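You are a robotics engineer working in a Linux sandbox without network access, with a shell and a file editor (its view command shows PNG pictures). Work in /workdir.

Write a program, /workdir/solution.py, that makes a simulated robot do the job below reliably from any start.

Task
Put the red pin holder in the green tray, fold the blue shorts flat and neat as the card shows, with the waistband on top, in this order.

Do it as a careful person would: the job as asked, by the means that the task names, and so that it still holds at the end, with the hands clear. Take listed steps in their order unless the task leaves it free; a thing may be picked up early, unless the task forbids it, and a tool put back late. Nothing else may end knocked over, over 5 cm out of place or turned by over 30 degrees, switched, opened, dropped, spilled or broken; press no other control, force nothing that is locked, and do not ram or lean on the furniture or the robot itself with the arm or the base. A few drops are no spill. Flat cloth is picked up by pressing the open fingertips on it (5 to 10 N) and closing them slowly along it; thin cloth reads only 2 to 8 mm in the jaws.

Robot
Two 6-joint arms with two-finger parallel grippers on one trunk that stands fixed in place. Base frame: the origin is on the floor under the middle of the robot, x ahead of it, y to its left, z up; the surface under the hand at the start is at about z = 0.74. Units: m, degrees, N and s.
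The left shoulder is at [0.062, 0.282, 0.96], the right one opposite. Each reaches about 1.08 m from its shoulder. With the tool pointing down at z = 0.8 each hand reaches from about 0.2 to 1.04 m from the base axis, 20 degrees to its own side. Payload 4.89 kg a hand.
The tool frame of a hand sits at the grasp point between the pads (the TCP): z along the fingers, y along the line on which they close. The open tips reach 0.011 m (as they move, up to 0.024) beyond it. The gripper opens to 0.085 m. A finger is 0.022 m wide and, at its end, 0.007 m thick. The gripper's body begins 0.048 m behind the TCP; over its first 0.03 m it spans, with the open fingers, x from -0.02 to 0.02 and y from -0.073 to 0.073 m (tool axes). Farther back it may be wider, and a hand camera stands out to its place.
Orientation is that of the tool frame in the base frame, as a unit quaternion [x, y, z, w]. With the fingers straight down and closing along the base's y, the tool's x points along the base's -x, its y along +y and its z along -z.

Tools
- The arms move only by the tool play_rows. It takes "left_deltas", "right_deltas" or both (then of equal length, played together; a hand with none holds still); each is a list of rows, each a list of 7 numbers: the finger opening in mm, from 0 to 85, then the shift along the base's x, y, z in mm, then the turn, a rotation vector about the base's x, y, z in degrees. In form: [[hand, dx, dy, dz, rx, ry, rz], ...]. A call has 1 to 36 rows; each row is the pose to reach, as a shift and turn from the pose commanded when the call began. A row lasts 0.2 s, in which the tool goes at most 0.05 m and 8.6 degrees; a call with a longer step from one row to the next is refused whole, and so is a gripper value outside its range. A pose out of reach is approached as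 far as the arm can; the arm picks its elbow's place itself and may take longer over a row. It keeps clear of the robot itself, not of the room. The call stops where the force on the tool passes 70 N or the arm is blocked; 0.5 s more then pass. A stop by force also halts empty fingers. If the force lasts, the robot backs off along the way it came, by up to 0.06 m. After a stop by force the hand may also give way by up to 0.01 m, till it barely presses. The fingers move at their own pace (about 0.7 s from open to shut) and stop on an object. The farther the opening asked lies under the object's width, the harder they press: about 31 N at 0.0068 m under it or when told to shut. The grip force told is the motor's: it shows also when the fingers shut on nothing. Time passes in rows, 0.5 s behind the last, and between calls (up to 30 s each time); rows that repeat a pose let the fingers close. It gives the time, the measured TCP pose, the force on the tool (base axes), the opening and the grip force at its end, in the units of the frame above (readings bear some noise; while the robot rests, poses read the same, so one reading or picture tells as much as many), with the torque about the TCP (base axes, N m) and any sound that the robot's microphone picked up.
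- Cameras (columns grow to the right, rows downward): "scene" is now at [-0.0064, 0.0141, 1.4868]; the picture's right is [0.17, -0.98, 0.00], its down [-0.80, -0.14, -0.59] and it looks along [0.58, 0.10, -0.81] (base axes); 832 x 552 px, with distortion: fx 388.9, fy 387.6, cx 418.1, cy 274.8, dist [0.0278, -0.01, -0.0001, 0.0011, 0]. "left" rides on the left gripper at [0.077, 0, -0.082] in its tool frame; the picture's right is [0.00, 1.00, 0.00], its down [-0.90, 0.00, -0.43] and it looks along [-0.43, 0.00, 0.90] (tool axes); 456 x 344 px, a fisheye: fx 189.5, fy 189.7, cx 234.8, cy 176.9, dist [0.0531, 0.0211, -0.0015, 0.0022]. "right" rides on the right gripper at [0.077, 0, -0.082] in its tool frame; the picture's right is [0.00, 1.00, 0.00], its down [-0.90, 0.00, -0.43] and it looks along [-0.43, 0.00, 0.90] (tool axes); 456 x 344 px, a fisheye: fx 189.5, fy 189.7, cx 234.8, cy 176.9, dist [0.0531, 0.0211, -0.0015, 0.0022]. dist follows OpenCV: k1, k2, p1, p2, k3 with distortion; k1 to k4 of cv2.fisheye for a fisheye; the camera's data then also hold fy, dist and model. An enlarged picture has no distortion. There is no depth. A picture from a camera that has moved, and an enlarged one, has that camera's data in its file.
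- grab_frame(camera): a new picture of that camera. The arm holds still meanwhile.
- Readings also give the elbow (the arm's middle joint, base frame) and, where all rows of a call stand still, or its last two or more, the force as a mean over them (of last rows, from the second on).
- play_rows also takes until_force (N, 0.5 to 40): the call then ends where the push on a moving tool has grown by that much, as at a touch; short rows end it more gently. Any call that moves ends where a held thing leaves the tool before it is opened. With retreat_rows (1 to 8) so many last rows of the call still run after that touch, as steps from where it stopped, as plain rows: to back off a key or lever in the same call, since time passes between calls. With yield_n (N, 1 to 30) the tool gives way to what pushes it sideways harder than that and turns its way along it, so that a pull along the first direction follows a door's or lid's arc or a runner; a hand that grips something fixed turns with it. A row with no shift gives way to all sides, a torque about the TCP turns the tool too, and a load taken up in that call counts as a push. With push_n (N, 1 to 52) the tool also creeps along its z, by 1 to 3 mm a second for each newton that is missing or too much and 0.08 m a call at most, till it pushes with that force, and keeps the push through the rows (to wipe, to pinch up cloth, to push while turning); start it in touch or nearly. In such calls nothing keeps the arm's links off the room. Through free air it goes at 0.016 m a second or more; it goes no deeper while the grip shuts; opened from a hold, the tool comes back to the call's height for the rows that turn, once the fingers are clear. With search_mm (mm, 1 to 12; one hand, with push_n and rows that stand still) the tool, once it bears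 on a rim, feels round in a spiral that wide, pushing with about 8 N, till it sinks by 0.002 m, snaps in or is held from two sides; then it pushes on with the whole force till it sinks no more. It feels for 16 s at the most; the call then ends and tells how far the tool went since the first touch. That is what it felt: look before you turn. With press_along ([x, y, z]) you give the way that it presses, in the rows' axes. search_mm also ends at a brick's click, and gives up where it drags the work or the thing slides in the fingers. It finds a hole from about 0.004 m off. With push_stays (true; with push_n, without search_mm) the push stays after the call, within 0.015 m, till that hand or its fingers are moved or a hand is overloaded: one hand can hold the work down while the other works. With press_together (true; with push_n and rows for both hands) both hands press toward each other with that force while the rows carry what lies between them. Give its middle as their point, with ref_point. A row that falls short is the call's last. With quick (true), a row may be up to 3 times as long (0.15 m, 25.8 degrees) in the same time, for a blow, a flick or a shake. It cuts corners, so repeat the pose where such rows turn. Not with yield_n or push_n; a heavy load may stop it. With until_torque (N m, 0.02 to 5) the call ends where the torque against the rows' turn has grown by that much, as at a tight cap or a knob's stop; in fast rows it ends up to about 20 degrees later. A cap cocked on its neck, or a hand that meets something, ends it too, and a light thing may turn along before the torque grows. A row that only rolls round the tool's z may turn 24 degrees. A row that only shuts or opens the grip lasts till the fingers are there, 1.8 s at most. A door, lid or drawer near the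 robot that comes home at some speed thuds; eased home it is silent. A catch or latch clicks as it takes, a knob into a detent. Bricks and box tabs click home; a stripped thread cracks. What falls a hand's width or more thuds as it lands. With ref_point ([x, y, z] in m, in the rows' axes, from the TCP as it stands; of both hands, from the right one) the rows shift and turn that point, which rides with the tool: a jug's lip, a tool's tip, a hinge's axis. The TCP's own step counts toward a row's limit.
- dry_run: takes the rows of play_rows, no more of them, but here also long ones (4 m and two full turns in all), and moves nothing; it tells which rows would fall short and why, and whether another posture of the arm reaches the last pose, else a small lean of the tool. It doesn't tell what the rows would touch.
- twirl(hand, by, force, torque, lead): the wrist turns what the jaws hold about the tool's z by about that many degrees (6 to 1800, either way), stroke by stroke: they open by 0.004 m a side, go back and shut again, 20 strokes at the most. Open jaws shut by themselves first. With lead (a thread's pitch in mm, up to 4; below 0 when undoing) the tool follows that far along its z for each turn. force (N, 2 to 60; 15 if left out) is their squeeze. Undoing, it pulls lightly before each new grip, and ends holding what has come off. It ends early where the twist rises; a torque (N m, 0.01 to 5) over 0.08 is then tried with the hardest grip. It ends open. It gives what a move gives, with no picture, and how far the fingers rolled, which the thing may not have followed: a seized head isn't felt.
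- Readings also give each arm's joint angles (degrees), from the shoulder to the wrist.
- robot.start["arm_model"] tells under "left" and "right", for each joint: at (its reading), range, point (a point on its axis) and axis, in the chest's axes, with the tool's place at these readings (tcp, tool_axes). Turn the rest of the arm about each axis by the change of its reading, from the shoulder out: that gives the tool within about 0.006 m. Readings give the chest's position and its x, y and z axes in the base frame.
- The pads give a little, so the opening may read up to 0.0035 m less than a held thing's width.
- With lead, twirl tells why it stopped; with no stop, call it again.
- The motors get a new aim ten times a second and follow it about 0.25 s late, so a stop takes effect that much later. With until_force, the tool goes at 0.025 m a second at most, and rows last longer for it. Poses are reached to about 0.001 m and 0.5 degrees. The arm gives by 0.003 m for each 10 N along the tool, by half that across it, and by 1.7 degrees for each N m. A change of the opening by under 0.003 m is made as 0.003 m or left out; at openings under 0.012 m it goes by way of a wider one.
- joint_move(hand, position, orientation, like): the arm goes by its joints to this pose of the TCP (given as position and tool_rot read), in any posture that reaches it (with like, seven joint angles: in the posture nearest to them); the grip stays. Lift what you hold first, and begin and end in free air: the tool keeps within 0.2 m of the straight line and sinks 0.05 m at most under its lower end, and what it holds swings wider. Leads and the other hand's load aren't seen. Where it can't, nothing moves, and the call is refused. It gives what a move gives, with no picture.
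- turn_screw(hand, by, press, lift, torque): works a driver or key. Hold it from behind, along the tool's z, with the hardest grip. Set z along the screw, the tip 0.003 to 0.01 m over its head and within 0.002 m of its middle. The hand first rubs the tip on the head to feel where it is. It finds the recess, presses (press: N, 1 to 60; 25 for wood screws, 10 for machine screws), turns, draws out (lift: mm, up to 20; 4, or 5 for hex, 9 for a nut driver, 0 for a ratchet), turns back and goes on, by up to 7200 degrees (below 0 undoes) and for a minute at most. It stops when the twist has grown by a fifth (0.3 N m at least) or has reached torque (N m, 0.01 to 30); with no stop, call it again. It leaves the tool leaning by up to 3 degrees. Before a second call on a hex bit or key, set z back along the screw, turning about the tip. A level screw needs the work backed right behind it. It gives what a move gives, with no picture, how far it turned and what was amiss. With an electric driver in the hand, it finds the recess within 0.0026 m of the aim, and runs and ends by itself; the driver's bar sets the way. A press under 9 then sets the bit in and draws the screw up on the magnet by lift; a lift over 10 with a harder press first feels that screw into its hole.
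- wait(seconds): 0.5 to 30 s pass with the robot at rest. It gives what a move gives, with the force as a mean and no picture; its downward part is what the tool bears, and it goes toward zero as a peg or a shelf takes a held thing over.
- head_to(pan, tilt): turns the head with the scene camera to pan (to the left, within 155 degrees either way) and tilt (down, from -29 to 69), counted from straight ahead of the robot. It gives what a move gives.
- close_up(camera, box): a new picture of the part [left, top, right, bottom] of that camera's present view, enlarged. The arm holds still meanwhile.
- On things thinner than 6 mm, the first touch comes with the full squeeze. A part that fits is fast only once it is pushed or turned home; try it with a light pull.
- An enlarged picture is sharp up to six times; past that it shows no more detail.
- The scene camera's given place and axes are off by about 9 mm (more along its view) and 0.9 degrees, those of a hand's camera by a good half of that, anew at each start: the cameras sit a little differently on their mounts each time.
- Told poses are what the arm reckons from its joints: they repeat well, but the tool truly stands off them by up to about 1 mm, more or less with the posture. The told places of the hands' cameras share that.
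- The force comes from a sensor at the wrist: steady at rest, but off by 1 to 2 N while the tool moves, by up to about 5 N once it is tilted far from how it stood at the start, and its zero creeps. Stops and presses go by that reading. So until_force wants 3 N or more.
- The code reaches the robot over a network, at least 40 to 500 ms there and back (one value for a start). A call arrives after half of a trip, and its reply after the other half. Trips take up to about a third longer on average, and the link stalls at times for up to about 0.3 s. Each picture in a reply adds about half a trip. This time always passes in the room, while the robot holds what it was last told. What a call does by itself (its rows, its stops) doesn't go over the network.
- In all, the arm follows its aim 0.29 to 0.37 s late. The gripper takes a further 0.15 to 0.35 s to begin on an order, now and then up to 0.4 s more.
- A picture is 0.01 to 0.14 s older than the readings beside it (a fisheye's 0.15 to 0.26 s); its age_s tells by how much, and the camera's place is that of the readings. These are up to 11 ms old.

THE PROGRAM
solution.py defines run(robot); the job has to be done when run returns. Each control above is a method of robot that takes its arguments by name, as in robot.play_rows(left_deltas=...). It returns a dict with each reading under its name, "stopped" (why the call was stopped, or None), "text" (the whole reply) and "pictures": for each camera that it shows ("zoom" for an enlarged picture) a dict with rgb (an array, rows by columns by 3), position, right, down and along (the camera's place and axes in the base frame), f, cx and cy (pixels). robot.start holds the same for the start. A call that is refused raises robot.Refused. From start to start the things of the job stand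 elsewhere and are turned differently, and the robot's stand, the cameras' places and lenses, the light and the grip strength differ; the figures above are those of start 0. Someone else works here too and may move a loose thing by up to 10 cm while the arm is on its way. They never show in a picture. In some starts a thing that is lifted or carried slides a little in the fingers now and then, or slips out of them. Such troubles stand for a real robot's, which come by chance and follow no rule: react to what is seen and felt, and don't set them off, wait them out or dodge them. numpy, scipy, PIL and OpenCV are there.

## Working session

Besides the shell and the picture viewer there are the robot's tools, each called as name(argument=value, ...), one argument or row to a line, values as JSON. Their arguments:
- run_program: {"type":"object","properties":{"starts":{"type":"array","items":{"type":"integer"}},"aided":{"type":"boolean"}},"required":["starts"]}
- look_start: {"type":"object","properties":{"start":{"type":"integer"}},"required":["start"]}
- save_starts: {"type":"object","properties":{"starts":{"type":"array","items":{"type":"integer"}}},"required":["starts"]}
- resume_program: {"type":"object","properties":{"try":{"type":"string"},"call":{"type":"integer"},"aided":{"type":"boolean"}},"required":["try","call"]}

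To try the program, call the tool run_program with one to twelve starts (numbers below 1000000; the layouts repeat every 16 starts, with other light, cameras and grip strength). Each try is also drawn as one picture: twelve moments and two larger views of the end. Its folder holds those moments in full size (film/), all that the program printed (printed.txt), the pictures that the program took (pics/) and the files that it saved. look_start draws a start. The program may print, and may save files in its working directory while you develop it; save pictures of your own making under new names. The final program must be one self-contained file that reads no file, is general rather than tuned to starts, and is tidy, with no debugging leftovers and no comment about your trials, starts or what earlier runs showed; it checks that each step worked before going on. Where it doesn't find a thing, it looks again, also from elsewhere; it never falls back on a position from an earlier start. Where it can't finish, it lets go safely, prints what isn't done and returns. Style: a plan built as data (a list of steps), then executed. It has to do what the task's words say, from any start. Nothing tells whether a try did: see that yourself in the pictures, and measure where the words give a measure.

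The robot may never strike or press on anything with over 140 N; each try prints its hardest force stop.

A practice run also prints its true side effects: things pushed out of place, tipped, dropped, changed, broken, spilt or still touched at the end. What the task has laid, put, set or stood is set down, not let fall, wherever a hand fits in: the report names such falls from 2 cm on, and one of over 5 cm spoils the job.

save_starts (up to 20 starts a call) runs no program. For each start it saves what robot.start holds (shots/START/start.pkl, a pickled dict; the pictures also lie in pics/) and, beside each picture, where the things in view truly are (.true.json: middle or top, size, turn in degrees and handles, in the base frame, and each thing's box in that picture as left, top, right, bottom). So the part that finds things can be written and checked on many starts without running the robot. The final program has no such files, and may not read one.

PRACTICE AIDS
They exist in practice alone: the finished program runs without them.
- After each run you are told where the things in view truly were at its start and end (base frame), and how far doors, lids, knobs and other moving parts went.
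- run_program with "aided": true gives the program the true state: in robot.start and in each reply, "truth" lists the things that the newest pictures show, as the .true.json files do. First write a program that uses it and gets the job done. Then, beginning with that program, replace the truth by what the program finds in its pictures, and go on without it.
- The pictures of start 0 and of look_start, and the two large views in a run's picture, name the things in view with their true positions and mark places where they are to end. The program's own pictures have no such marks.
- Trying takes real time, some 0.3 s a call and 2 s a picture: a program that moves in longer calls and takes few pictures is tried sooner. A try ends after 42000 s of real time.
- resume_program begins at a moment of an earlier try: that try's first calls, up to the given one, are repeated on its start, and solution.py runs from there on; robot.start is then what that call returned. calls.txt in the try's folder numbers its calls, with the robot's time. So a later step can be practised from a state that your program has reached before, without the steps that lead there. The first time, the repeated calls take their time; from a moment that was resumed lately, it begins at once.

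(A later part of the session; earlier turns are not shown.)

```bash
cd /workdir && cat src/p1_see.py
```

```text
"""Put the red pin holder in the green tray, then fold the blue shorts as the card shows.

Lengths are in metres and angles in degrees; finger openings are in millimetres.
"""
import itertools
from collections import namedtuple

import cv2
import numpy as np
from scipy import ndimage
from scipy.optimize import least_squares
from scipy.spatial import cKDTree
from scipy.spatial.distance import cdist
from scipy.spatial.transform import Rotation

HANDS = ("left", "right")
SIDE = {"left": 1, "right": -1}
UP = np.array([0.0, 0.0, 1.0])
TABLE_Z = 0.74


class Trouble(Exception):
    """A step did not come out as it should."""


# ---------------------------------------------------------------- plane geometry

def unit(vector):
    return np.asarray(vector, float) / np.linalg.norm(vector)


def heading(vector):
    return np.degrees(np.arctan2(vector[1], vector[0]))


def at_height(xy, z):
    xy = np.asarray(xy, float)
    return np.concatenate([xy, np.full(xy.shape[:-1] + (1,), z)], -1)


class Frame:
    """Axes on the table: `along` runs from the hems to the waist, `across` to the left of that."""

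    def __init__(self, origin, angle):
        self.origin, self.angle = np.asarray(origin, float), angle
        self.along = np.array([np.cos(np.radians(angle)), np.sin(np.radians(angle))])
        self.across = np.array([-self.along[1], self.along[0]])

    def point(self, along, across):
        return self.origin + np.multiply.outer(along, self.along) + np.multiply.outer(across, self.across)

    def local(self, xy):
        offset = np.asarray(xy) - self.origin
        return np.stack([offset @ self.along, offset @ self.across], -1)


class Grid:
    """The cells of a top view; rows run along the base's x, columns along its y."""

    def __init__(self, low, high, cell):
        self.low, self.cell = np.asarray(low, float), cell
        counts = np.round((np.asarray(high) - self.low) / cell).astype(int)
        self.xy = self.low + cell * np.moveaxis(np.indices(counts), 0, -1)

    def contour_xy(self, contour):
        return self.low + self.cell * contour.reshape(-1, 2)[:, ::-1]

    def sample(self, image, xy):
        index = np.moveaxis((np.asarray(xy) - self.low) / self.cell, -1, 0)
        return ndimage.map_coordinates(image.astype(np.float32), index, order=1)


WORK_AREA = Grid((0.15, -0.9), (1.25, 0.9), 0.0025)


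# ---------------------------------------------------------------- cameras

def mounted(picture, error):
    """Place and axes of a camera, put right by its mounting error (shift and turn, in its own axes)."""
    axes = np.array([picture["right"], picture["down"], picture["along"]], float)
    position = np.asarray(picture["position"], float) + error[:3] @ axes
    return position, Rotation.from_rotvec(error[3:]).as_matrix().T @ axes


class View:
    """One picture, with the means to lay it out on a level plane."""

    def __init__(self, camera, picture, error, fingers_open=True):
        self.camera, self.picture, self.fingers_open = camera, picture, fingers_open
        self.position, self.axes = mounted(picture, error)
        self.white = self.table_colour()

    def pixels(self, points):
        """Where points show in the picture, and whether they do (a hand's own fingers hide some)."""
        picture, k = self.picture, self.picture["dist"]
        x, y, z = np.moveaxis((points - self.position) @ self.axes.T, -1, 0)
        if picture["model"] == "fisheye":
            radius = np.hypot(x, y) + 1e-9
            angle = np.arctan2(radius, z)
            scale = angle * np.polyval([k[3], k[2], k[1], k[0], 1], angle ** 2) / radius
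            a, b = x * scale, y * scale
            shows = (angle < 1.08) & (y < (0.12 if self.fingers_open else 0.06) * z)
            if self.fingers_open:
                shows |= (abs(x) < 0.24 * z) & (y > 0) & (y < 0.55 * z)
        else:
            a, b = x / np.maximum(z, 1e-3), y / np.maximum(z, 1e-3)
            square = np.minimum(a * a + b * b, 4.0)
            shows = square < 4.0
            scale = np.polyval([k[4], k[1], k[0], 1], square)
            a, b = (a * scale + 2 * k[2] * a * b + k[3] * (square + 2 * a * a),
                    b * scale + 2 * k[3] * a * b + k[2] * (square + 2 * b * b))
        column, row = picture["f"] * a + picture["cx"], picture["fy"] * b + picture["cy"]
        height, width = picture["rgb"].shape[:2]
        shows &= (column > 2) & (column < width - 3) & (row > 2) & (row < height - 3)
        return column.astype(np.float32), row.astype(np.float32), shows

    def laid_out(self, xy, z):
        column, row, shows = self.pixels(at_height(xy, z))
        return cv2.remap(self.picture["rgb"].astype(np.float32), column, row, cv2.INTER_LINEAR), shows

    def table_colour(self):
        rgb, shows = self.laid_out(WORK_AREA.xy[::2, ::2], TABLE_Z)
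        grey = shows & (rgb.min(-1) > 0.66 * rgb.max(-1)) & (rgb.min(-1) > 45)
        return np.median(rgb[grey], axis=0) if grey.sum() > 50 else np.full(3, 128.0)

    def top_view(self, grid, z):
        """Colours on the grid, scaled so that the table is (1, 1, 1), and how well each cell is seen."""
        rgb, shows = self.laid_out(grid.xy, z)
        distance = np.linalg.norm(at_height(grid.xy, z) - self.position, axis=-1)
        steepness = (self.position[2] - z) / distance
        return (rgb / self.white).astype(np.float32), shows * steepness ** 6 / distance ** 2


def merged_top_view(views, grid, z):
    tops = [view.top_view(grid, z) for view in views]
    total = sum(weight for _, weight in tops)
    rgb = sum(rgb * weight[..., None] for rgb, weight in tops) / (total[..., None] + 1e-12)
    return rgb.astype(np.float32), total > 0


# ---------------------------------------------------------------- finding things

def channels(rgb):
    return np.moveaxis(cv2.GaussianBlur(rgb, (0, 0), 1.0), -1, 0)


def is_blue(rgb):
    r, g, b = channels(rgb)
    return (b - (r + g) / 2 > 0.13 * (r + g + b) + 0.02) & (b - g > 0.55 * (b - r))


def is_red(rgb):
    r, g, b = channels(rgb)
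    return (r > 2.0 * g + 0.05) & (r > 1.6 * b) & (g - b < 0.12 * r)


def is_green(rgb):
    r, g, b = channels(rgb)
    return (g > 1.35 * r + 0.01) & (g > 1.02 * b) & (g < 1.0)


def is_orange(rgb):
    r, g, b = channels(rgb)
    return (r > 1.2 * g) & (r > 1.5 * b) & (g > b)


def is_bare_table(rgb):
    colours = channels(rgb)
    return (colours.min(0) > 0.82 * colours.max(0)) & (colours.min(0) > 0.5) & (colours.max(0) < 1.5)


def blobs(mask, grid, closing):
    """The outer contours of a mask, after gaps up to `closing` wide have been filled."""
    size = 2 * int(closing / grid.cell / 2) + 1
    kernel = cv2.getStructuringElement(cv2.MORPH_ELLIPSE, (size, size))
    closed = cv2.morphologyEx(mask.astype(np.uint8), cv2.MORPH_CLOSE, kernel)
    contours = cv2.findContours(closed, cv2.RETR_EXTERNAL, cv2.CHAIN_APPROX_NONE)[0]
    return [grid.contour_xy(contour) for contour in contours if len(contour) > 12]


def area(outline):
    return cv2.contourArea(np.float32(outline))


def middle(outline):
    moments = cv2.moments(np.float32(outline * 1000))
    return np.array([moments["m10"], moments["m01"]]) / moments["m00"] / 1000


def depth_inside(outline, xy):
    """Distance of a point from an outline; below zero outside it."""
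    return cv2.pointPolygonTest(np.float32(outline * 1000), tuple(float(v) * 1000 for v in xy), True) / 1000


def normals(outline, span=4):
    tangent = np.roll(outline, -span, 0) - np.roll(outline, span, 0)
    tangent /= np.linalg.norm(tangent, axis=1, keepdims=True) + 1e-12
    turn = np.sign(cv2.contourArea(np.float32(outline), True))
    return turn * np.stack([tangent[:, 1], -tangent[:, 0]], 1)


def find_pin_holder(views):
    """The middle of the round red thing, from the view that sees it best."""
    found = []
    for view in views:
        rgb, weight = view.top_view(WORK_AREA, TABLE_Z + 0.022)
        for outline in blobs(is_red(rgb) & (weight > 0), WORK_AREA, 0.012):
            hull = cv2.convexHull(np.float32(outline))[:, 0].astype(float)
            sides = sorted(cv2.minAreaRect(np.float32(hull))[1])
            if 0.03 < sides[0] < 0.058 and sides[1] < 0.075:
                seen_well = WORK_AREA.sample(weight, outline + 0.004 * normals(outline)).min()
                found.append((seen_well, middle(hull)))
    return max(found, key=lambda item: item[0])[1] if found else None


Tray = namedtuple("Tray", "middle outline")


def find_tray(views):
    """The green rectangle of a tray's size that has table round it."""
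    found = []
    for view in views:
        rgb, weight = view.top_view(WORK_AREA, TABLE_Z + 0.015)
        table = is_bare_table(rgb)
        for outline in blobs(is_green(rgb) & (weight > 0), WORK_AREA, 0.02):
            box = cv2.minAreaRect(np.float32(outline))
            short, long = sorted(box[1])
            if 0.11 < short < 0.19 and 0.17 < long < 0.26 and area(outline) > 0.65 * short * long:
                if WORK_AREA.sample(table, outline + 0.025 * normals(outline)).mean() > 0.4:
                    seen_well = np.percentile(WORK_AREA.sample(weight, outline + 0.005 * normals(outline)), 15)
                    found.append((seen_well, Tray(np.array(box[0]), cv2.boxPoints(box).astype(float))))
    return max(found, key=lambda item: item[0])[1] if found else None


def find_table_edge(views, shorts):
    """The x at which the table's orange front edge ends, in front of the shorts."""
    rgb, seen = merged_top_view(views, WORK_AREA, TABLE_Z)
    x, y = WORK_AREA.xy[:, 0, 0], WORK_AREA.xy[0, :, 1]
    columns = (y > shorts[:, 1].min() - 0.1) & (y < shorts[:, 1].max() + 0.1)
    share = (is_orange(rgb) & seen)[:, columns].sum(1) / np.maximum(seen[:, columns].sum(1), 40)
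    rows = np.flatnonzero((share > 0.35) & (x < shorts[:, 0].min() + 0.05))
    return x[rows.max()] if len(rows) else shorts[:, 0].min() - 0.02


def locate_cloth(views):
    """The rough middle of the largest blue patch."""
    rgb, seen = merged_top_view(views, WORK_AREA, TABLE_Z)
    patches = [p for p in blobs(is_blue(rgb) & seen, WORK_AREA, 0.01) if 0.02 < area(p) < 0.25]
    return middle(max(patches, key=area)) if patches else None


def trace_cloth(views, near, z):
    """The cloth's outline, set on the steepest change of colour, and which of its points are really seen."""
    grid = Grid(np.asarray(near) - 0.36, np.asarray(near) + 0.36, 0.0015)
    rgb, seen = merged_top_view(views, grid, z)
    patches = blobs(is_blue(rgb) & seen, grid, 0.005)
    if not patches:
        return None, None
    outline = max(patches, key=area)
    outward = normals(outline)
    steps = np.linspace(-0.006, 0.006, 13)
    r, g, b = channels(rgb)
    profile = grid.sample(b - (r + g) / 2, outline[:, None] + steps[:, None] * outward[:, None])
    fall = np.maximum(-np.gradient(profile, axis=1), 0) ** 2 + 1e-12
    shift = ndimage.gaussian_filter1d(fall @ steps / fall.sum(1), 2, mode="wrap")
    outside = outline + 0.009 * outward
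    really_seen = (grid.sample(seen, outside) > 0.99) & (grid.sample(g, outside) > 0.3)
    return outline + shift[:, None] * outward, really_seen


def drift(outline, colour, views, z):
    """How far a thing of known outline now lies from there, judged by the part of it that is in view."""
    grid = Grid(outline.min(0) - 0.12, outline.max(0) + 0.12, 0.004)
    rgb, seen = merged_top_view(views, grid, z)
    evidence = np.float32(seen * (1.0 * colour(rgb) - is_bare_table(rgb)))
    corners = np.int32(np.round((outline - grid.low) / grid.cell)[:, ::-1])
    shape = cv2.fillPoly(np.zeros_like(evidence), [corners], 1.0)[30:-30, 30:-30]
    fit = cv2.matchTemplate(evidence, shape, cv2.TM_CCORR)
    shifts = (np.moveaxis(np.indices(fit.shape), 0, -1) - 30).reshape(-1, 2)
    return grid.cell * shifts[np.argmax(fit.ravel() - 3 * np.linalg.norm(shifts, axis=1))]


def mounting_errors(views, near):
    """The mounting error of each camera that makes all views agree on the flat cloth's outline."""
    z = TABLE_Z + 0.004
    cameras = sorted({view.camera for view in views})
    traces = []
    for view in views:
        outline, seen = trace_cloth([view], near, z)
        if outline is not None and seen.sum() > 100:
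            rays = (at_height(outline[seen], z) - view.position) @ view.axes.T
            traces.append((view, rays, normals(outline)[seen]))
    usual = np.concatenate([np.repeat([0.006, 0.011] if c == "scene" else [0.0035, 0.006], 3) for c in cameras])

    def outlines(scaled):
        errors = dict(zip(cameras, (scaled * usual).reshape(-1, 6)))
        for view, rays, _ in traces:
            position, axes = mounted(view.picture, errors[view.camera])
            rays = rays @ axes
            yield position[:2] + rays[:, :2] * (z - position[2]) / rays[:, 2:]

    def misfits(scaled, matches):
        points = list(outlines(scaled))
        return np.concatenate([((points[i][a] - points[j][b]) * traces[j][2][b]).sum(1) * weight
                               for i, j, a, b, weight in matches] + [scaled * 0.002])

    scaled = np.zeros(len(usual))
    for reach in (0.04, 0.015, 0.008):
        points, matches = list(outlines(scaled)), []
        for i, j in itertools.combinations(range(len(traces)), 2):
            a = np.arange(0, len(points[i]), 5)
            distance, b = cKDTree(points[j]).query(points[i][a])
            good = (distance < reach) & ((traces[i][2][a] * traces[j][2][b]).sum(1) > 0.9)
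            weight = 0.2 if "scene" in (traces[i][0].camera, traces[j][0].camera) else 1.0
            matches.append((i, j, a[good], b[good], weight))
        scaled = least_squares(misfits, scaled, args=(matches,), loss="soft_l1", f_scale=0.001, max_nfev=12).x
    return dict(zip(cameras, (scaled * usual).reshape(-1, 6)))


def square_angle(outline, angle):
    """The direction, near the given one, in which the two ends of the cloth face."""
    for spread in (20, 8):
        off = (heading(normals(outline, 12).T) - angle + 90) % 180 - 90
        angle += np.median(off[abs(off) < spread]) if (abs(off) < spread).any() else 0
    return angle


class Cloth:
    """An outline of the shorts, spread or folded, in their own frame."""

    def __init__(self, outline, frame):
        self.outline, self.frame = outline, frame
        self.points = frame.local(outline)
        self.low, self.high = np.percentile(self.points, [1, 99], axis=0)
        self.length, self.width = self.high - self.low
        self.centre = (self.low + self.high) / 2
        self.middle = frame.point(*self.centre)
        self.area = area(outline)

    def edge(self, axis, sign, at):
        """How far the cloth reaches along an axis (0 or 1), where the other coordinate is `at`."""
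        band = self.points[abs(self.points[:, 1 - axis] - at) < 0.008, axis]
        if not len(band):
            raise Trouble("the shorts have no edge where one should be")
        return np.median(band[sign * band > (sign * band).max() - 0.008])

    def end(self, sign, across):
        return self.edge(0, sign, across)

    def side(self, sign, along):
        return self.edge(1, sign, along)


def spread_shorts(outline):
    """Spread shorts in a frame whose origin lies between the hems; the gap between the legs tells which end."""
    hull = cv2.convexHull(np.float32(outline))[:, 0].astype(float)
    crotch = max(outline[::3], key=lambda point: depth_inside(hull, point))
    mouth = [p for p in outline if np.linalg.norm(p - crotch) < 0.1]
    frame = Frame(crotch, heading(middle(outline) - np.mean(mouth, axis=0)))
    for band in (0.04, 0.012):
        local = frame.local(outline)
        ends = local[(abs(local[:, 1]) > 0.06) & (abs(local[:, 1]) < 0.2) & (local[:, 0] < -0.03)]
        hems = np.concatenate([leg[leg[:, 0] < leg[:, 0].min() + band]
                               for leg in (ends[ends[:, 1] > 0], ends[ends[:, 1] < 0]) if len(leg)] or [ends])
        if len(hems) < 50:
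            raise Trouble("the shorts do not lie spread out")
        frame = Frame(crotch, frame.angle - np.degrees(np.arctan(np.polyfit(hems[:, 1], hems[:, 0], 1)[0])))
    cloth = Cloth(outline, frame)
    return Cloth(outline, Frame(frame.point(cloth.low[0], cloth.centre[1]), frame.angle))
```

```bash
cd /workdir && cat src/p2_move.py
```

```text
# ---------------------------------------------------------------- poses

Pose = namedtuple("Pose", "position turn gap")
OPEN, SHUT = 85, 0


def other(hand):
    return HANDS[hand == "left"]


def tips_at(xy, height, yaw, gap, lean=(0, 0)):
    """Fingertips over xy, their lowest edge `height` above the table, swung by `lean` (degrees toward x and y)."""
    turn = (Rotation.from_rotvec([lean[1], -lean[0], 0], degrees=True)
            * Rotation.from_euler("yz", [180, yaw], degrees=True))
    x, y, z = turn.as_matrix().T
    tips_beyond_tcp = (np.sqrt(57.2 ** 2 - (gap / 2 - 5.3) ** 2) - 32.6) / 1000
    dip = 0.011 * abs(x[2]) + (gap / 2000 + 0.007) * abs(y[2])
    return Pose(at_height(xy, TABLE_Z + height + dip) - tips_beyond_tcp * z, turn, gap)


def shifted(pose, xy=(0, 0), up=0.0, gap=None):
    return Pose(pose.position + at_height(xy, up), pose.turn, pose.gap if gap is None else gap)


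def between(a, b, share):
    swing = Rotation.from_rotvec(share * (b.turn * a.turn.inv()).as_rotvec())
    return Pose(a.position + share * (b.position - a.position), swing * a.turn, b.gap)


def arch(a, b, rise, count):
    """Poses on an arch from a to b, halfway between a gable and a half ellipse, slower at both ends."""
    poses = []
    for time in np.linspace(0, 1, count + 1)[1:]:
        share = time / 2 + (1 - np.cos(np.pi * time)) / 4
        off_centre = min(abs(2 * share - 1), 1)
        poses.append(shifted(between(a, b, share), up=rise * (1 - off_centre + np.sqrt(1 - off_centre ** 2)) / 2))
    return poses


PARKED = {hand: tips_at((0.42, 0.64 * SIDE[hand]), 0.3, 0, OPEN) for hand in HANDS}
WAYS_ASIDE = [(0.06, 0.0, 0.02), (0.06, 0.1, 0.02), (0.03, 0.25, 0.04)]      # back, outward and up


# ---------------------------------------------------------------- what the arms can reach

def arm_shape(hand, pose):
    """The reach that an arm has to spare at a pose, and balls (middles, radii) that fill its links."""
    side, (x, y, z) = SIDE[hand], pose.turn.as_matrix().T
    shoulder = np.array([0.06, 0.42 * side, 0.96])
    wrist = pose.position - 0.242 * z
    span = (wrist - shoulder)[:2]
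    pan = np.arctan2(span[1], span[0]) + side * np.arcsin(min(1, 0.127 / np.linalg.norm(span)))
    ahead = np.array([np.cos(pan), np.sin(pan), 0])
    inward = side * np.cross(ahead, UP)
    last_link = side * unit(np.cross(inward, z))
    knuckle = wrist - 0.1 * last_link
    forearm_end = knuckle - 0.127 * inward
    out, high = (forearm_end - shoulder) @ ahead, forearm_end[2] - shoulder[2]
    stretch = np.hypot(out, high)
    raised = np.arctan2(high, out) + np.arccos(min(1, (0.425 ** 2 + stretch ** 2 - 0.392 ** 2) / (0.85 * stretch)))
    elbow = shoulder + 0.425 * (np.cos(raised) * ahead + np.sin(raised) * UP)
    links = [(shoulder + 0.138 * inward, elbow + 0.138 * inward, 0.06),
             (elbow - 0.03 * inward, elbow + 0.15 * inward, 0.065),
             (elbow, forearm_end, 0.045),
             (forearm_end - 0.03 * inward, knuckle, 0.045),
             (knuckle - 0.04 * last_link, wrist, 0.045),
             (wrist - 0.04 * z, wrist + 0.15 * z, 0.045),
             (wrist + 0.16 * z, wrist + 0.16 * z + 0.08 * x, 0.028),
             (wrist + 0.19 * z - 0.03 * y, wrist + 0.19 * z + 0.03 * y, 0.025)]
    shares = np.linspace(0, 1, 12)[:, None]
    return (0.817 - stretch, np.concatenate([a + shares * (b - a) for a, b, _ in links]),
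            np.repeat([radius for _, _, radius in links], len(shares)))


def margin(poses):
    """The least of both arms' spare reach and of the room between them."""
    (spare_a, balls_a, radii_a), (spare_b, balls_b, radii_b) = (arm_shape(hand, poses[hand]) for hand in HANDS)
    return min(spare_a, spare_b, (cdist(balls_a, balls_b) - radii_a[:, None] - radii_b).min())


def feasible(paths):
    """Whether the hands can follow these paths together; one without a path stays parked."""
    return all(margin({**PARKED, **dict(zip(paths, poses))}) > 0.009 for poses in zip(*paths.values()))


# ---------------------------------------------------------------- moving

class Arms:
    """Both arms, moved through lists of poses."""

    def __init__(self, robot):
        self.robot, self.reading = robot, robot.start
        self.asked_gap = {hand: min(OPEN, self.gap(hand)) for hand in HANDS}

    def pose(self, hand):
        return Pose(np.array(self.reading[hand + "_position"]),
                    Rotation.from_quat(self.reading[hand + "_tool_rot"]), self.asked_gap[hand])

    def gap(self, hand):
        return 1000 * self.reading[hand + "_finger_gap"]

    def holds(self, hand):
        return self.gap(hand) > self.asked_gap[hand] + 1.2

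    def thickness_held(self, hand):
        """The opening, plus what cloth gives under the first few newtons of the grip."""
        return self.gap(hand) + min(self.reading[hand + "_grip_force"], 12) / 10

    def play(self, rows, **options):
        """Play one pose a row, in as many calls as that takes; tell why it stopped, if it did."""
        count = len(next(iter(rows.values())))
        for part in np.array_split(np.arange(count), -(-count // 36)):
            deltas = {}
            for hand, poses in rows.items():
                now = self.pose(hand)
                deltas[hand + "_deltas"] = [
                    [float(pose.gap), *(1000 * (pose.position - now.position)).tolist(),
                     *(pose.turn * now.turn.inv()).as_rotvec(degrees=True).tolist()]
                    for pose in (poses[i] for i in part)]
            self.reading = self.robot.play_rows(**deltas, **options)
            self.asked_gap.update({hand: poses[part[-1]].gap for hand, poses in rows.items()})
            if self.reading["stopped"]:
                return self.reading["stopped"]
        return None

    def rows_through(self, paths, speed):
        """Cut paths of equally many poses into rows that the hands play in step."""
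        rows, last = {hand: [] for hand in paths}, {hand: self.pose(hand) for hand in paths}
        for poses in zip(*paths.values()):
            goal = dict(zip(paths, poses))
            count = max(max(np.linalg.norm(goal[hand].position - last[hand].position) / (0.2 * speed),
                            np.degrees((goal[hand].turn * last[hand].turn.inv()).magnitude()) / 7.8) for hand in paths)
            count = max(1, int(np.ceil(count)))
            for hand in paths:
                rows[hand] += [between(last[hand], goal[hand], (i + 1) / count) for i in range(count)]
            last = goal
        return rows

    def move(self, paths, speed=0.22, **options):
        """Follow the paths to their ends, or raise Trouble."""
        stopped = self.play(self.rows_through(paths, speed), **options)
        if stopped:
            raise Trouble(f"a move was stopped ({stopped})")
        for hand, poses in paths.items():
            if np.linalg.norm((self.pose(hand).position - poses[-1].position)[:2]) > 0.012:
                raise Trouble(f"the {hand} hand fell short of its goal")

    def feel_down(self, goals):
        """Sink slowly to the goals, or till something is touched twice at one height; tell whether it was."""
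        for attempt in range(4):
            heights = [self.pose(hand).position[2] for hand in goals]
            if not self.play(self.rows_through({hand: [goal] for hand, goal in goals.items()}, 0.025), until_force=8):
                return False
            now = [self.pose(hand).position[2] for hand in goals]
            if all(z < goal.position[2] + 0.009 for z, goal in zip(now, goals.values())):
                return False
            if attempt and np.allclose(heights, now, atol=0.003):
                break
        return True

    def travel(self, goals):
        """Go through free air, together or with one hand making way, whichever keeps the arms apart."""
        start = {hand: self.pose(hand) for hand in HANDS}
        end = {**start, **goals}
        routes = [[start, end]] + [[start, {**start, hand: end[hand]}, end] for hand in HANDS]
        for hand, (back, out, up) in itertools.product(HANDS, WAYS_ASIDE):
            aside = shifted(end[hand], (-back, out * SIDE[hand]), up)
            routes.append([start, {**end, hand: aside}, end])
            routes.append([start, {**start, hand: aside}, {**end, hand: aside}, end])

        def room(route):
            return min(margin({hand: between(a[hand], b[hand], share) for hand in HANDS})
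                       for a, b in zip(route, route[1:]) for share in np.linspace(0.1, 1, 10))

        enough = min(0.015, margin(start), margin(end)) - 0.002
        route = next((route for route in routes if room(route) > enough), None) or max(routes, key=room)
        self.move({hand: [stage[hand] for stage in route[1:]] for hand in HANDS})

    def let_go(self):
        """Set down whatever is held, open the fingers and lift them clear of the table."""
        holding = [hand for hand in HANDS if self.holds(hand)]
        if holding:
            self.feel_down({hand: shifted(self.pose(hand), up=TABLE_Z + 0.024 - self.pose(hand).position[2])
                            for hand in holding})
        paths = {}
        for hand in HANDS:
            opened = shifted(self.pose(hand), gap=min(OPEN, self.gap(hand) + 20))
            paths[hand] = [opened, shifted(opened, up=max(0, TABLE_Z + 0.09 - opened.position[2]))]
        self.play(self.rows_through(paths, 0.1))
```

```bash
cd /workdir && cat src/p3_job.py
```

```text
# ---------------------------------------------------------------- what is known of the table

LOOKOUTS = [(0.60, 0.30, 0), (0.75, 0.45, -25), (0.50, 0.55, 25)]      # x and y of the hands, pan of the head


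class Job:
    """The robot, and what it has seen and done so far."""

    def __init__(self, robot):
        self.robot, self.arms = robot, Arms(robot)
        self.errors = {camera: np.zeros(6) for camera in ("scene", *HANDS)}
        self.pin_holder = self.tray = self.table_edge = self.bare_table = None
        self.spread = self.shorts = self.open_side = None
        self.blocked_yaws = []
        self.slid = self.pressed = False

    def look(self, *cameras):
        return [View(camera, self.robot.grab_frame(camera=camera)["pictures"][camera], self.errors[camera],
                     camera in HANDS and self.arms.gap(camera) > 75) for camera in cameras]

    def look_wide(self, xy, spacing):
        """Look from high up, with the hands on either side of a place."""
        self.arms.move({hand: [shifted(self.arms.pose(hand), up=TABLE_Z + 0.32 - self.arms.pose(hand).position[2])]
                        for hand in HANDS})
        self.arms.travel({hand: tips_at(np.add(xy, (0, SIDE[hand] * spacing)), 0.31, 0, OPEN) for hand in HANDS})
        return self.look("scene", *HANDS)

    def look_down_on(self, xy, angle):
        """Look straight down on a place with both hands, their cameras outward."""
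        frame = Frame(xy, angle)
        self.arms.travel({hand: tips_at(frame.point(0, 0.08 * SIDE[hand]), 0.18, angle - 90 * SIDE[hand], OPEN)
                          for hand in HANDS})
        return self.look(*HANDS)

    def search(self, name, finder, views):
        """Find a thing in the given views or, failing that, from other places."""
        found = finder(views)
        for x, spacing, pan in LOOKOUTS:
            if found is None:
                self.robot.head_to(pan=pan, tilt=50)
                found = finder(self.look_wide((x, 0), spacing))
        if found is None:
            raise Trouble(f"the {name} is not to be seen")
        return found

    def measure_shorts(self, near, angle, thickness):
        """Take the outline of the shorts afresh; look a second time if they lie elsewhere than thought."""
        for _ in range(2):
            views = self.look_down_on(near, angle)
            outline, _ = trace_cloth(views, near, TABLE_Z + thickness)
            expected, near = near, self.search("shorts", locate_cloth, views) if outline is None else middle(outline)
            if outline is not None and np.linalg.norm(near - expected) < 0.05:
                break
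        if outline is None:
            raise Trouble("the shorts are not to be seen")
        self.shorts = Cloth(outline, Frame(near, square_angle(outline, angle)))
        return self.shorts


def survey(job):
    """Find everything, and work out from the flat shorts how the cameras sit on their mounts."""
    first = [View(camera, picture, job.errors[camera]) for camera, picture in job.robot.start["pictures"].items()]
    near = job.search("shorts", locate_cloth, first)
    views = job.look_wide(near + (0.02, 0), 0.24)
    near = job.search("shorts", locate_cloth, views)
    views += job.look_down_on(near, 0)
    job.errors = {**job.errors, **mounting_errors(views, near)}
    views = [View(view.camera, view.picture, job.errors[view.camera]) for view in views]
    job.spread = job.shorts = spread_shorts(trace_cloth(views, near, TABLE_Z + 0.004)[0])
    job.table_edge = find_table_edge(views[:3], job.shorts.outline)
    rgb, seen = merged_top_view(views, WORK_AREA, TABLE_Z)
    job.tray = job.search("tray", find_tray, views)
    job.pin_holder = job.search("pin holder", find_pin_holder, views)
    bare = is_bare_table(rgb) & seen | (np.linalg.norm(WORK_AREA.xy - job.pin_holder, axis=-1) < 0.04)
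    job.bare_table = WORK_AREA.cell * ndimage.distance_transform_edt(ndimage.binary_closing(bare, iterations=2))


def surveyed(job):
    return job.pin_holder is not None


# ---------------------------------------------------------------- the pin holder

PIN_HOLDER_WIDTH, PIN_OPENING, PIN_GRIP = 50, 74, 38
CARRY_HEIGHT = 0.04             # clears the waistband and the tray's rim, and no more


class Carry(namedtuple("Carry", "hand yaw lean")):
    """A way to hold the pin holder; the hand leans about the line on which it closes."""

    def at(self, xy, height, gap):
        lean = self.lean * Frame((0, 0), self.yaw).along
        return tips_at(xy, height + 0.003, self.yaw, PIN_HOLDER_WIDTH, lean)._replace(gap=gap)

    def reaches(self, xy):
        return feasible({self.hand: [self.at(xy, height, OPEN) for height in (0, 0.09)]})


def relay_spot(job, carry):
    """A bare place from which the other hand can take the pin holder on to the tray."""
    taker = Carry(other(carry.hand), 0, 0)
    spots = WORK_AREA.xy[::4, ::4][job.bare_table[::4, ::4] > 0.03]
    spots = spots[(spots[:, 0] > job.table_edge + 0.04) & (spots[:, 0] < job.shorts.middle[0] + 0.05)]
    room = np.array([min(0.06, -depth_inside(job.shorts.outline, spot), -depth_inside(job.tray.outline, spot) - 0.025,
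                         spot[0] - job.table_edge) for spot in spots])
    detour = cdist(spots, [job.pin_holder, job.tray.middle]).sum(1)
    for i in np.argsort(detour - 30 * room):
        if room[i] > 0.035 and carry.reaches(spots[i]) and taker.reaches(spots[i] + 0.01 * unit(spots[i])):
            return spots[i]
    raise Trouble("there is no bare place on which to pass the pin holder to the other hand")


def plan_carry(job):
    """The most upright hold that leaves the fingers room, and whether it reaches the tray too."""
    choices = []
    for carry in itertools.starmap(Carry, itertools.product(HANDS, range(-90, 91, 15), (0, 12, 24))):
        if carry.reaches(job.pin_holder):
            direct = carry.reaches(job.tray.middle)
            fingers = Frame(job.pin_holder, carry.yaw).point(0, np.array([-0.052, -0.042, 0.042, 0.052]))
            cramped = np.maximum(0, 0.025 - WORK_AREA.sample(job.bare_table, fingers)).sum()
            blocked = sum(abs(carry.yaw - yaw) < 30 for yaw in job.blocked_yaws)
            tray_hand = SIDE[carry.hand] * job.tray.middle[1] > 0
            handing_on = 0 if direct else 100 if tray_hand else 16
            choices.append((carry.lean + 0.05 * abs(carry.yaw) + 500 * cramped + 30 * blocked + handing_on,
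                            carry, direct))
    if not choices:
        raise Trouble("the pin holder is out of reach")
    return min(choices)[1:]


def pick_pin_holder(job):
    """Take hold of the pin holder where a last look from just above it shows it."""
    arms = job.arms
    for _ in range(4):
        carry, direct = plan_carry(job)
        hand, expected = carry.hand, job.pin_holder
        arms.travel({**PARKED, hand: carry.at(expected, 0.09, OPEN)})
        job.pin_holder = job.search("pin holder", find_pin_holder, job.look(hand, "scene"))
        if np.linalg.norm(job.pin_holder - expected) < 0.02 and arms.pose(hand).position[2] < TABLE_Z + 0.15:
            break
    else:
        raise Trouble("the pin holder does not stay in one place")
    relay = None if direct else relay_spot(job, carry)
    arms.move({hand: [carry.at(job.pin_holder, 0.045, PIN_OPENING)]}, speed=0.12)
    on_cloth = depth_inside(job.shorts.outline, job.pin_holder) > -0.02
    if arms.feel_down({hand: carry.at(job.pin_holder, 0.007 * on_cloth, PIN_OPENING)}):
        job.blocked_yaws.append(carry.yaw)
        raise Trouble("the fingers met something on the way down to the pin holder")
    arms.move({hand: [shifted(arms.pose(hand), gap=PIN_GRIP)]})
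    if not arms.holds(hand):
        raise Trouble("the fingers missed the pin holder")
    return carry, relay


def follow_tray(job, carry):
    """With the pin holder over the tray, look whether the tray is still there, and go after it if not."""
    arms, hand = job.arms, carry.hand
    for _ in range(2):
        shift = drift(job.tray.outline, is_green, job.look(hand, "scene"), TABLE_Z + 0.015)
        if np.linalg.norm(shift) < 0.015:
            break
        job.tray = Tray(job.tray.middle + shift, job.tray.outline + shift)
        arms.move({hand: [carry.at(job.tray.middle, CARRY_HEIGHT, PIN_GRIP)]}, speed=0.1)
    return job.tray.middle


def move_pin_holder(job):
    """Set the pin holder in the tray or, where one hand cannot do that, within the other hand's reach."""
    arms = job.arms
    carry, relay = pick_pin_holder(job)
    hand, goal = carry.hand, job.tray.middle if relay is None else relay
    arms.move({hand: [carry.at(place, CARRY_HEIGHT, PIN_GRIP) for place in (job.pin_holder, goal)]}, speed=0.16)
    if not arms.holds(hand):
        raise Trouble("the pin holder slipped out of the fingers")
    if relay is None:
        goal = follow_tray(job, carry)
    arms.feel_down({hand: carry.at(goal, -0.002, PIN_GRIP)})
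    arms.move({hand: [shifted(arms.pose(hand), gap=PIN_OPENING), carry.at(goal, 0.05, PIN_OPENING),
                      carry.at(goal, 0.09, OPEN)]}, speed=0.12)
    job.pin_holder = job.search("pin holder", find_pin_holder, job.look(hand, "scene"))


def find_pin_holder_again(job):
    views = job.look_wide((job.shorts.middle[0], job.shorts.middle[1]), 0.3)
    job.tray = job.search("tray", find_tray, views)
    job.pin_holder = job.search("pin holder", find_pin_holder, views)


def pin_holder_in_tray(job):
    return depth_inside(job.tray.outline, job.pin_holder) > 0.03


# ---------------------------------------------------------------- handling cloth

# A way to pinch: the opening, how far inside the chosen point the fingers' middle starts, how far it moves on
# as they close (so that the inner finger can stand still), and the least that the shut jaws must read.
Bite = namedtuple("Bite", "opening inset slide least_gap")
SEAM_BITE = Bite(44, 0.016, 0.020, 2.6)
RIDGE_BITE = Bite(68, 0.0, 0.0, 7.5)
PINCH_FORCES = (7, 10, 5)


class Grip(namedtuple("Grip", "point inward yaw bite lean")):
    """A hand's hold on the cloth at a point."""

    def closing(self, share, height):
        centre = self.point + self.inward * (self.bite.inset + share * self.bite.slide)
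        return tips_at(centre, height, self.yaw, self.bite.opening * (1 - share), self.lean)

    def ready(self, height):
        return self.closing(0, height)

    def shut(self):
        return self.closing(1, 0.003)


def confirm_shorts(job):
    """With the hands already close, make sure that the shorts still lie where they were measured."""
    if np.linalg.norm(drift(job.shorts.outline, is_blue, job.look(*HANDS), TABLE_Z + 0.008)) > 0.025:
        raise Trouble("the shorts have been moved")


def rub(arms, grips, shares, height, force):
    """Work the pressing fingers along the cloth; a slight creep keeps the rows at an even pace."""
    rows = {hand: [shifted(grip.closing(share, height), 0.0002 * (i - 5) * grip.inward)
                   for i, share in enumerate(shares)] for hand, grip in grips.items()}
    if arms.play(rows, push_n=force, press_along=[0, 0, -1]):
        arms.play({hand: [shifted(arms.pose(hand), gap=rows[hand][-1].gap)] for hand in grips})


def pinch(job, grips, thickness):
    """Press the open fingertips on the cloth and close them along it, till each hand has every layer."""
    arms = job.arms
    arms.travel({hand: grip.ready(thickness + 0.035) for hand, grip in grips.items()})
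    confirm_shorts(job)
    arms.move({hand: [grip.ready(thickness)] for hand, grip in grips.items()}, speed=0.08)
    shares = np.linspace(0, 1, max(grip.bite.opening for grip in grips.values()) // 7 + 1).tolist()
    for force in PINCH_FORCES:
        rub(arms, grips, [0] * 5 + shares + [1, 1], thickness, force)
        grips = {hand: grip for hand, grip in grips.items() if arms.thickness_held(hand) < grip.bite.least_gap}
        if not grips:
            return
        rub(arms, grips, shares[::-1], 0.003, 5)
        arms.move({hand: [grip.ready(thickness)] for hand, grip in grips.items()}, speed=0.08)
    raise Trouble("the fingers did not catch the cloth")


def carry_cloth(arms, paths, speed):
    arms.move(paths, speed)
    if not all(arms.holds(hand) for hand in paths):
        raise Trouble("the cloth slipped out of the fingers")


def pats(pressed, gap):
    """Down to each of these poses from above, and up again."""
    return [shifted(pose, up=up, gap=gap) for pose in pressed for up in (0.036, 0, 0, 0.036)]


def find_shorts_again(job):
    shorts = job.measure_shorts(job.shorts.middle, job.shorts.frame.angle, 0.008)
    if shorts.area > 0.88 * job.spread.area:
        job.spread = job.shorts = spread_shorts(shorts.outline)


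# ---------------------------------------------------------------- step 1 of the card: leg on leg

# For each pinched corner: which end of the shorts it is at, how far out that end is measured, how far from the
# end the fingers stand (upright, and leaning, when only their near edge bears), and how far inside the other
# leg's edge and how high they let go.
Corner = namedtuple("Corner", "end out from_end inside height")
WAIST_CORNER = Corner(1, 0.12, (0.021, 0.018), 0.030, 0.013)
HEM_CORNER = Corner(-1, 0.21, (0.017, 0.027), 0.047, 0.011)
LAND_AHEAD = 0.003

# A way to lay leg on leg: the side that is lifted, the hand that takes the waist's corner, and how far each hand
# leans forward to gain reach, where it pinches and where it lets go.
LegWay = namedtuple("LegWay", "side waist_hand waist_leans hem_leans")
LegFold = namedtuple("LegFold", "grips paths smoothing")


def smooth_corner(landing, outward):
    """From where a corner is laid: open, stroke the pinched strip out flat, and pat it down."""
    opened = shifted(landing, gap=22)
    return ([opened, shifted(opened, 0.05 * outward), shifted(opened, 0.05 * outward, 0.03)]
            + pats((shifted(landing, way * outward, -0.008) for way in (0.010, 0.028)), 4))


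def leg_fold(shorts, way, steps):
    """One hand takes the waist's corner, the other one the hem's; both go over to the other leg."""
    frame, side, fold = shorts.frame, way.side, LegFold({}, {}, {})
    for hand, corner, (lean, end_lean) in ((way.waist_hand, WAIST_CORNER, way.waist_leans),
                                           (other(way.waist_hand), HEM_CORNER, way.hem_leans)):
        along = shorts.end(corner.end, corner.out * side) - corner.end * corner.from_end[lean > 0]
        grip = Grip(frame.point(along, shorts.side(side, along)), -side * frame.across, frame.angle, SEAM_BITE,
                    lean * frame.along)
        goal = frame.point(along + LAND_AHEAD, shorts.side(-side, along) + side * corner.inside)
        landing = tips_at(goal, corner.height, frame.angle, SHUT, end_lean * frame.along)
        rise = 0.43 * np.linalg.norm(landing.position - grip.shut().position)
        fold.grips[hand], fold.paths[hand] = grip, arch(grip.shut(), landing, rise, steps)
        fold.smoothing[hand] = smooth_corner(landing, grip.inward)
    return fold


def leg_ways(shorts):
    """The ways to lay leg on leg, each with its cost: the hands should be upright, above all at the hem's pinch."""
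    lean_pairs = itertools.combinations_with_replacement((0, 10, 20, 30), 2)
    for side, hand, waist_leans, hem_lean in itertools.product((1, -1), HANDS, lean_pairs, (0, 10, 20)):
        order = SIDE[hand] * side
        way = LegWay(side, hand, waist_leans[::order], (hem_lean, 0)[::order])
        yield (way.waist_leans[0] ** 2 / 10 + way.waist_leans[1] + 12 * way.hem_leans[0] + 1.5 * way.hem_leans[1]
               + 5 * (side * shorts.middle[1] < 0) + 10 * (order < 0)), way


def can_fold(shorts, way):
    """Whether the hands can lay leg on leg this way, and make the next fold where that leaves the shorts."""
    fold = leg_fold(shorts, way, steps=7)
    if not feasible({hand: [grip.ready(0.045), *fold.smoothing[hand][1:4], *fold.paths[hand]]
                     for hand, grip in fold.grips.items()}):
        return False
    along, across = shorts.points.T
    halved = Cloth(shorts.frame.point(along, -way.side * np.maximum(-way.side * across, 0.008)), shorts.frame)
    return feasible(ridge_paths(ridge_grips(halved, -way.side), HANG_UP + LAY_OVER))


def best_leg_way(shorts):
    return next((way for _, way in sorted(leg_ways(shorts)) if can_fold(shorts, way)), None)


def best_place(job):
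    """Where on the table, near its front edge and clear of the tray, the shorts are easiest to fold."""
    shorts = job.spread
    x = min(max(job.table_edge + 0.003, 0.40), shorts.frame.origin[0])
    room = min(0.025, cdist(shorts.outline, job.tray.outline).min(), -depth_inside(shorts.outline, job.tray.middle))
    choices = []
    for shift in np.arange(-0.14, 0.15, 0.02):
        frame = Frame((x, shorts.frame.origin[1] + shift), 0)
        placed = Cloth(frame.point(*shorts.points.T), frame)
        if abs(shift) < 0.005 or max(depth_inside(job.tray.outline, p) for p in placed.outline[::8]) < -room:
            choices += [(cost + 300 * abs(shift), way, placed) for cost, way in leg_ways(placed)]
    for _, way, placed in sorted(choices, key=lambda item: item[0]):
        if can_fold(placed, way):
            return placed.frame
    raise Trouble("there is no place where the hands can fold the shorts")


def slide_shorts(job):
    """Press the fingertips on each leg and draw the shorts, flat as they lie, to a better place."""
    arms, old, new = job.arms, job.spread.frame, best_place(job)
    if np.linalg.norm(new.origin - old.origin) > 0.015 or best_leg_way(job.spread) is None:
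        def on_legs(frame, height):
            return {hand: tips_at(frame.point(0.04, 0.17 * SIDE[hand]), height, frame.angle, 50) for hand in HANDS}

        arms.travel(on_legs(old, 0.06))
        confirm_shorts(job)
        arms.move({hand: [pose] for hand, pose in on_legs(old, 0.008).items()}, speed=0.1)
        rows = arms.rows_through({hand: [pose] for hand, pose in on_legs(new, 0.008).items()}, 0.06)
        arms.play({hand: [arms.pose(hand)] * 5 + rows[hand] for hand in HANDS}, push_n=5)
        arms.move({hand: [shifted(arms.pose(hand), up=0.05)] for hand in HANDS})
        old = new
    near = old.point(*job.spread.centre)
    job.spread = job.shorts = spread_shorts(job.measure_shorts(near, old.angle, 0.004).outline)
    job.slid = True


def within_reach(job):
    return job.slid and best_leg_way(job.spread) is not None


def lay_leg_on_leg(job):
    """Carry the two outer corners of one side over to those of the other."""
    if job.shorts is not job.spread:
        raise Trouble("the shorts lie neither spread out nor leg on leg")
    if not within_reach(job):
        slide_shorts(job)
    shorts, way = job.spread, best_leg_way(job.spread)
    if way is None:
        raise Trouble("the shorts are out of reach")
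    fold = leg_fold(shorts, way, steps=24)
    job.open_side = -way.side
    pinch(job, fold.grips, 0.010)
    carry_cloth(job.arms, fold.paths, 0.22)
    job.arms.play(job.arms.rows_through(fold.smoothing, 0.08))
    job.measure_shorts(shorts.frame.point(shorts.centre[0], 0.1 * job.open_side), shorts.frame.angle, 0.008)


def leg_on_leg(job):
    return (abs(job.shorts.width - job.spread.width / 2) < 0.03 and abs(job.shorts.length - job.spread.length) < 0.03
            and abs(job.shorts.area / job.spread.area - 0.5) < 0.08)


# ---------------------------------------------------------------- steps 2 and 3: hems to the waist, waistband on top

CARD_WIDTH, CARD_LENGTH, CARD_TOLERANCE = 0.22, 0.20, 0.02
RIDGE_INSET = 0.018
RIDGE_SLANT = 1.5               # swings the wide hems in under the narrower waist
RIDGE_SHORT = 0.005             # keeps the hems from showing beyond the waistband

# Ways of the fingertips from the fold line: toward the waist, height, lean toward the waist, opening.
HANG_UP = [(0.0, 0.033, 0, SHUT), (0.0, 0.10, 0, SHUT), (0.03, 0.185, 10, SHUT), (0.13, 0.185, 25, SHUT)]
LAY_OVER = [(0.08, 0.145, 25, SHUT), (-0.035, 0.06, 30, SHUT), (-0.09, 0.02, 30, SHUT), (-0.12, 0.012, 30, SHUT)]
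SLIP_OUT = [(-0.12, 0.004, 30, 20), (-0.17, 0.004, 30, 20), (-0.18, 0.06, 30, 20)]


def ridge_grips(halved, open_side):
    """Holds at both ends of the line on which shorts that lie leg on leg are folded in half."""
    inner = halved.side(-open_side, halved.high[0] - 0.03) + 0.07 * open_side
    halfway = (halved.end(1, inner) + halved.end(-1, inner + 0.05 * open_side)) / 2
    frame = Frame(halved.frame.point(halfway - RIDGE_SHORT, inner), halved.frame.angle - open_side * RIDGE_SLANT)
    shorts = Cloth(halved.outline, frame)
    return {hand: Grip(frame.point(0, shorts.side(side, 0) - side * RIDGE_INSET), frame.along,
                       frame.angle - 90 * side, RIDGE_BITE, (0, 0)) for hand, side in SIDE.items()}


def ridge_paths(grips, way):
    return {hand: [tips_at(grip.point + ahead * grip.inward, height, grip.yaw, gap, lean * grip.inward)
                   for ahead, height, lean, gap in way] for hand, grip in grips.items()}


def fold_in_half(job):
    """Lift the shorts by their middle till the hems hang against the waist, and lay them over, hems under."""
    if not leg_on_leg(job):
        raise Trouble("the shorts lie neither leg on leg nor folded in half")
    frame, grips = job.shorts.frame, ridge_grips(job.shorts, job.open_side)
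    pinch(job, grips, 0.012)
    carry_cloth(job.arms, ridge_paths(grips, HANG_UP), 0.12)
    carry_cloth(job.arms, ridge_paths(grips, LAY_OVER), 0.12)
    job.arms.move(ridge_paths(grips, SLIP_OUT), speed=0.07)
    job.measure_shorts(job.shorts.middle - 0.055 * frame.along, frame.angle, 0.012)


def folded_in_half(job):
    return job.shorts.length < CARD_LENGTH + 0.05 and job.shorts.width < CARD_WIDTH + 0.05


# Where the waistband is patted: back from the far end, and out from the spine.
WAISTBAND_SPOTS = [(0.022, 0.014), (0.026, 0.048), (0.026, 0.082), (0.034, 0.112), (0.016, 0.112),
                   (0.034, 0.134), (0.016, 0.134), (0.026, 0.120), (0.026, 0.142), (0.012, 0.124), (0.020, 0.130)]


def press_flat(job):
    """Pat down the fold, the spine and the waistband, where the cloth stands highest."""
    shorts, frame, outward = job.shorts, job.shorts.frame, job.open_side
    hand = HANDS[int(shorts.middle[1] < 0)]
    spine = shorts.side(-outward, shorts.centre[0])
    loose = shorts.side(outward, shorts.low[0] + 0.025)
    waist = shorts.end(1, spine + 0.03 * outward)
    spots = [(shorts.end(-1, across) + 0.015, across)
             for across in np.linspace(loose - 0.018 * outward, spine + 0.014 * outward, 7)]
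    spots += [(along, spine + 0.014 * outward) for along in np.linspace(shorts.low[0] + 0.045, waist - 0.05, 4)]
    spots += [(waist - back, spine + out * outward) for back, out in WAISTBAND_SPOTS]
    path = pats((tips_at(frame.point(*spot), 0.002, frame.angle, 10) for spot in spots), 10)
    job.arms.travel({**PARKED, hand: shifted(path[0], up=0.02)})
    job.arms.move({hand: path}, speed=0.1)
    job.pressed = True
    job.measure_shorts(shorts.middle, frame.angle, 0.010)


def flat_and_to_size(job):
    return job.pressed and np.allclose((job.shorts.width, job.shorts.length), (CARD_WIDTH, CARD_LENGTH),
                                       rtol=0, atol=CARD_TOLERANCE)


# ---------------------------------------------------------------- the plan

Step = namedtuple("Step", "name action worked look_again tries")
PLAN = [
    Step("look over the table", survey, surveyed, None, 2),
    Step("put the pin holder in the tray", move_pin_holder, pin_holder_in_tray, find_pin_holder_again, 7),
    Step("bring the shorts within reach", slide_shorts, within_reach, find_shorts_again, 3),
    Step("lay one leg on the other", lay_leg_on_leg, leg_on_leg, find_shorts_again, 3),
    Step("fold the hems to the waist and turn the waistband up", fold_in_half, folded_in_half, find_shorts_again, 3),
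    Step("press the shorts flat, to the card's size", press_flat, flat_and_to_size, find_shorts_again, 2),
]


def carry_out(step, job):
    """Try a step till it has worked; after trouble, let go and look again first."""
    for _ in range(step.tries):
        try:
            step.action(job)
        except (Trouble, job.robot.Refused) as trouble:
            print(f"{step.name}: {trouble}")
            job.arms.let_go()
            if step.look_again:
                step.look_again(job)
        if step.worked(job):
            return
    raise Trouble("it did not come out as it should")


def run(robot):
    job, to_do = Job(robot), list(PLAN)
    try:
        while to_do:
            carry_out(to_do[0], job)
            to_do.pop(0)
        print(f"Done: the folded shorts are {job.shorts.width:.3f} m wide and {job.shorts.length:.3f} m long.")
    except (Trouble, robot.Refused) as trouble:
        print(f"Not done ({trouble}): {'; '.join(step.name for step in to_do)}")
    job.arms.let_go()
    job.arms.play(job.arms.rows_through({hand: [PARKED[hand]] for hand in HANDS}, 0.22))
```

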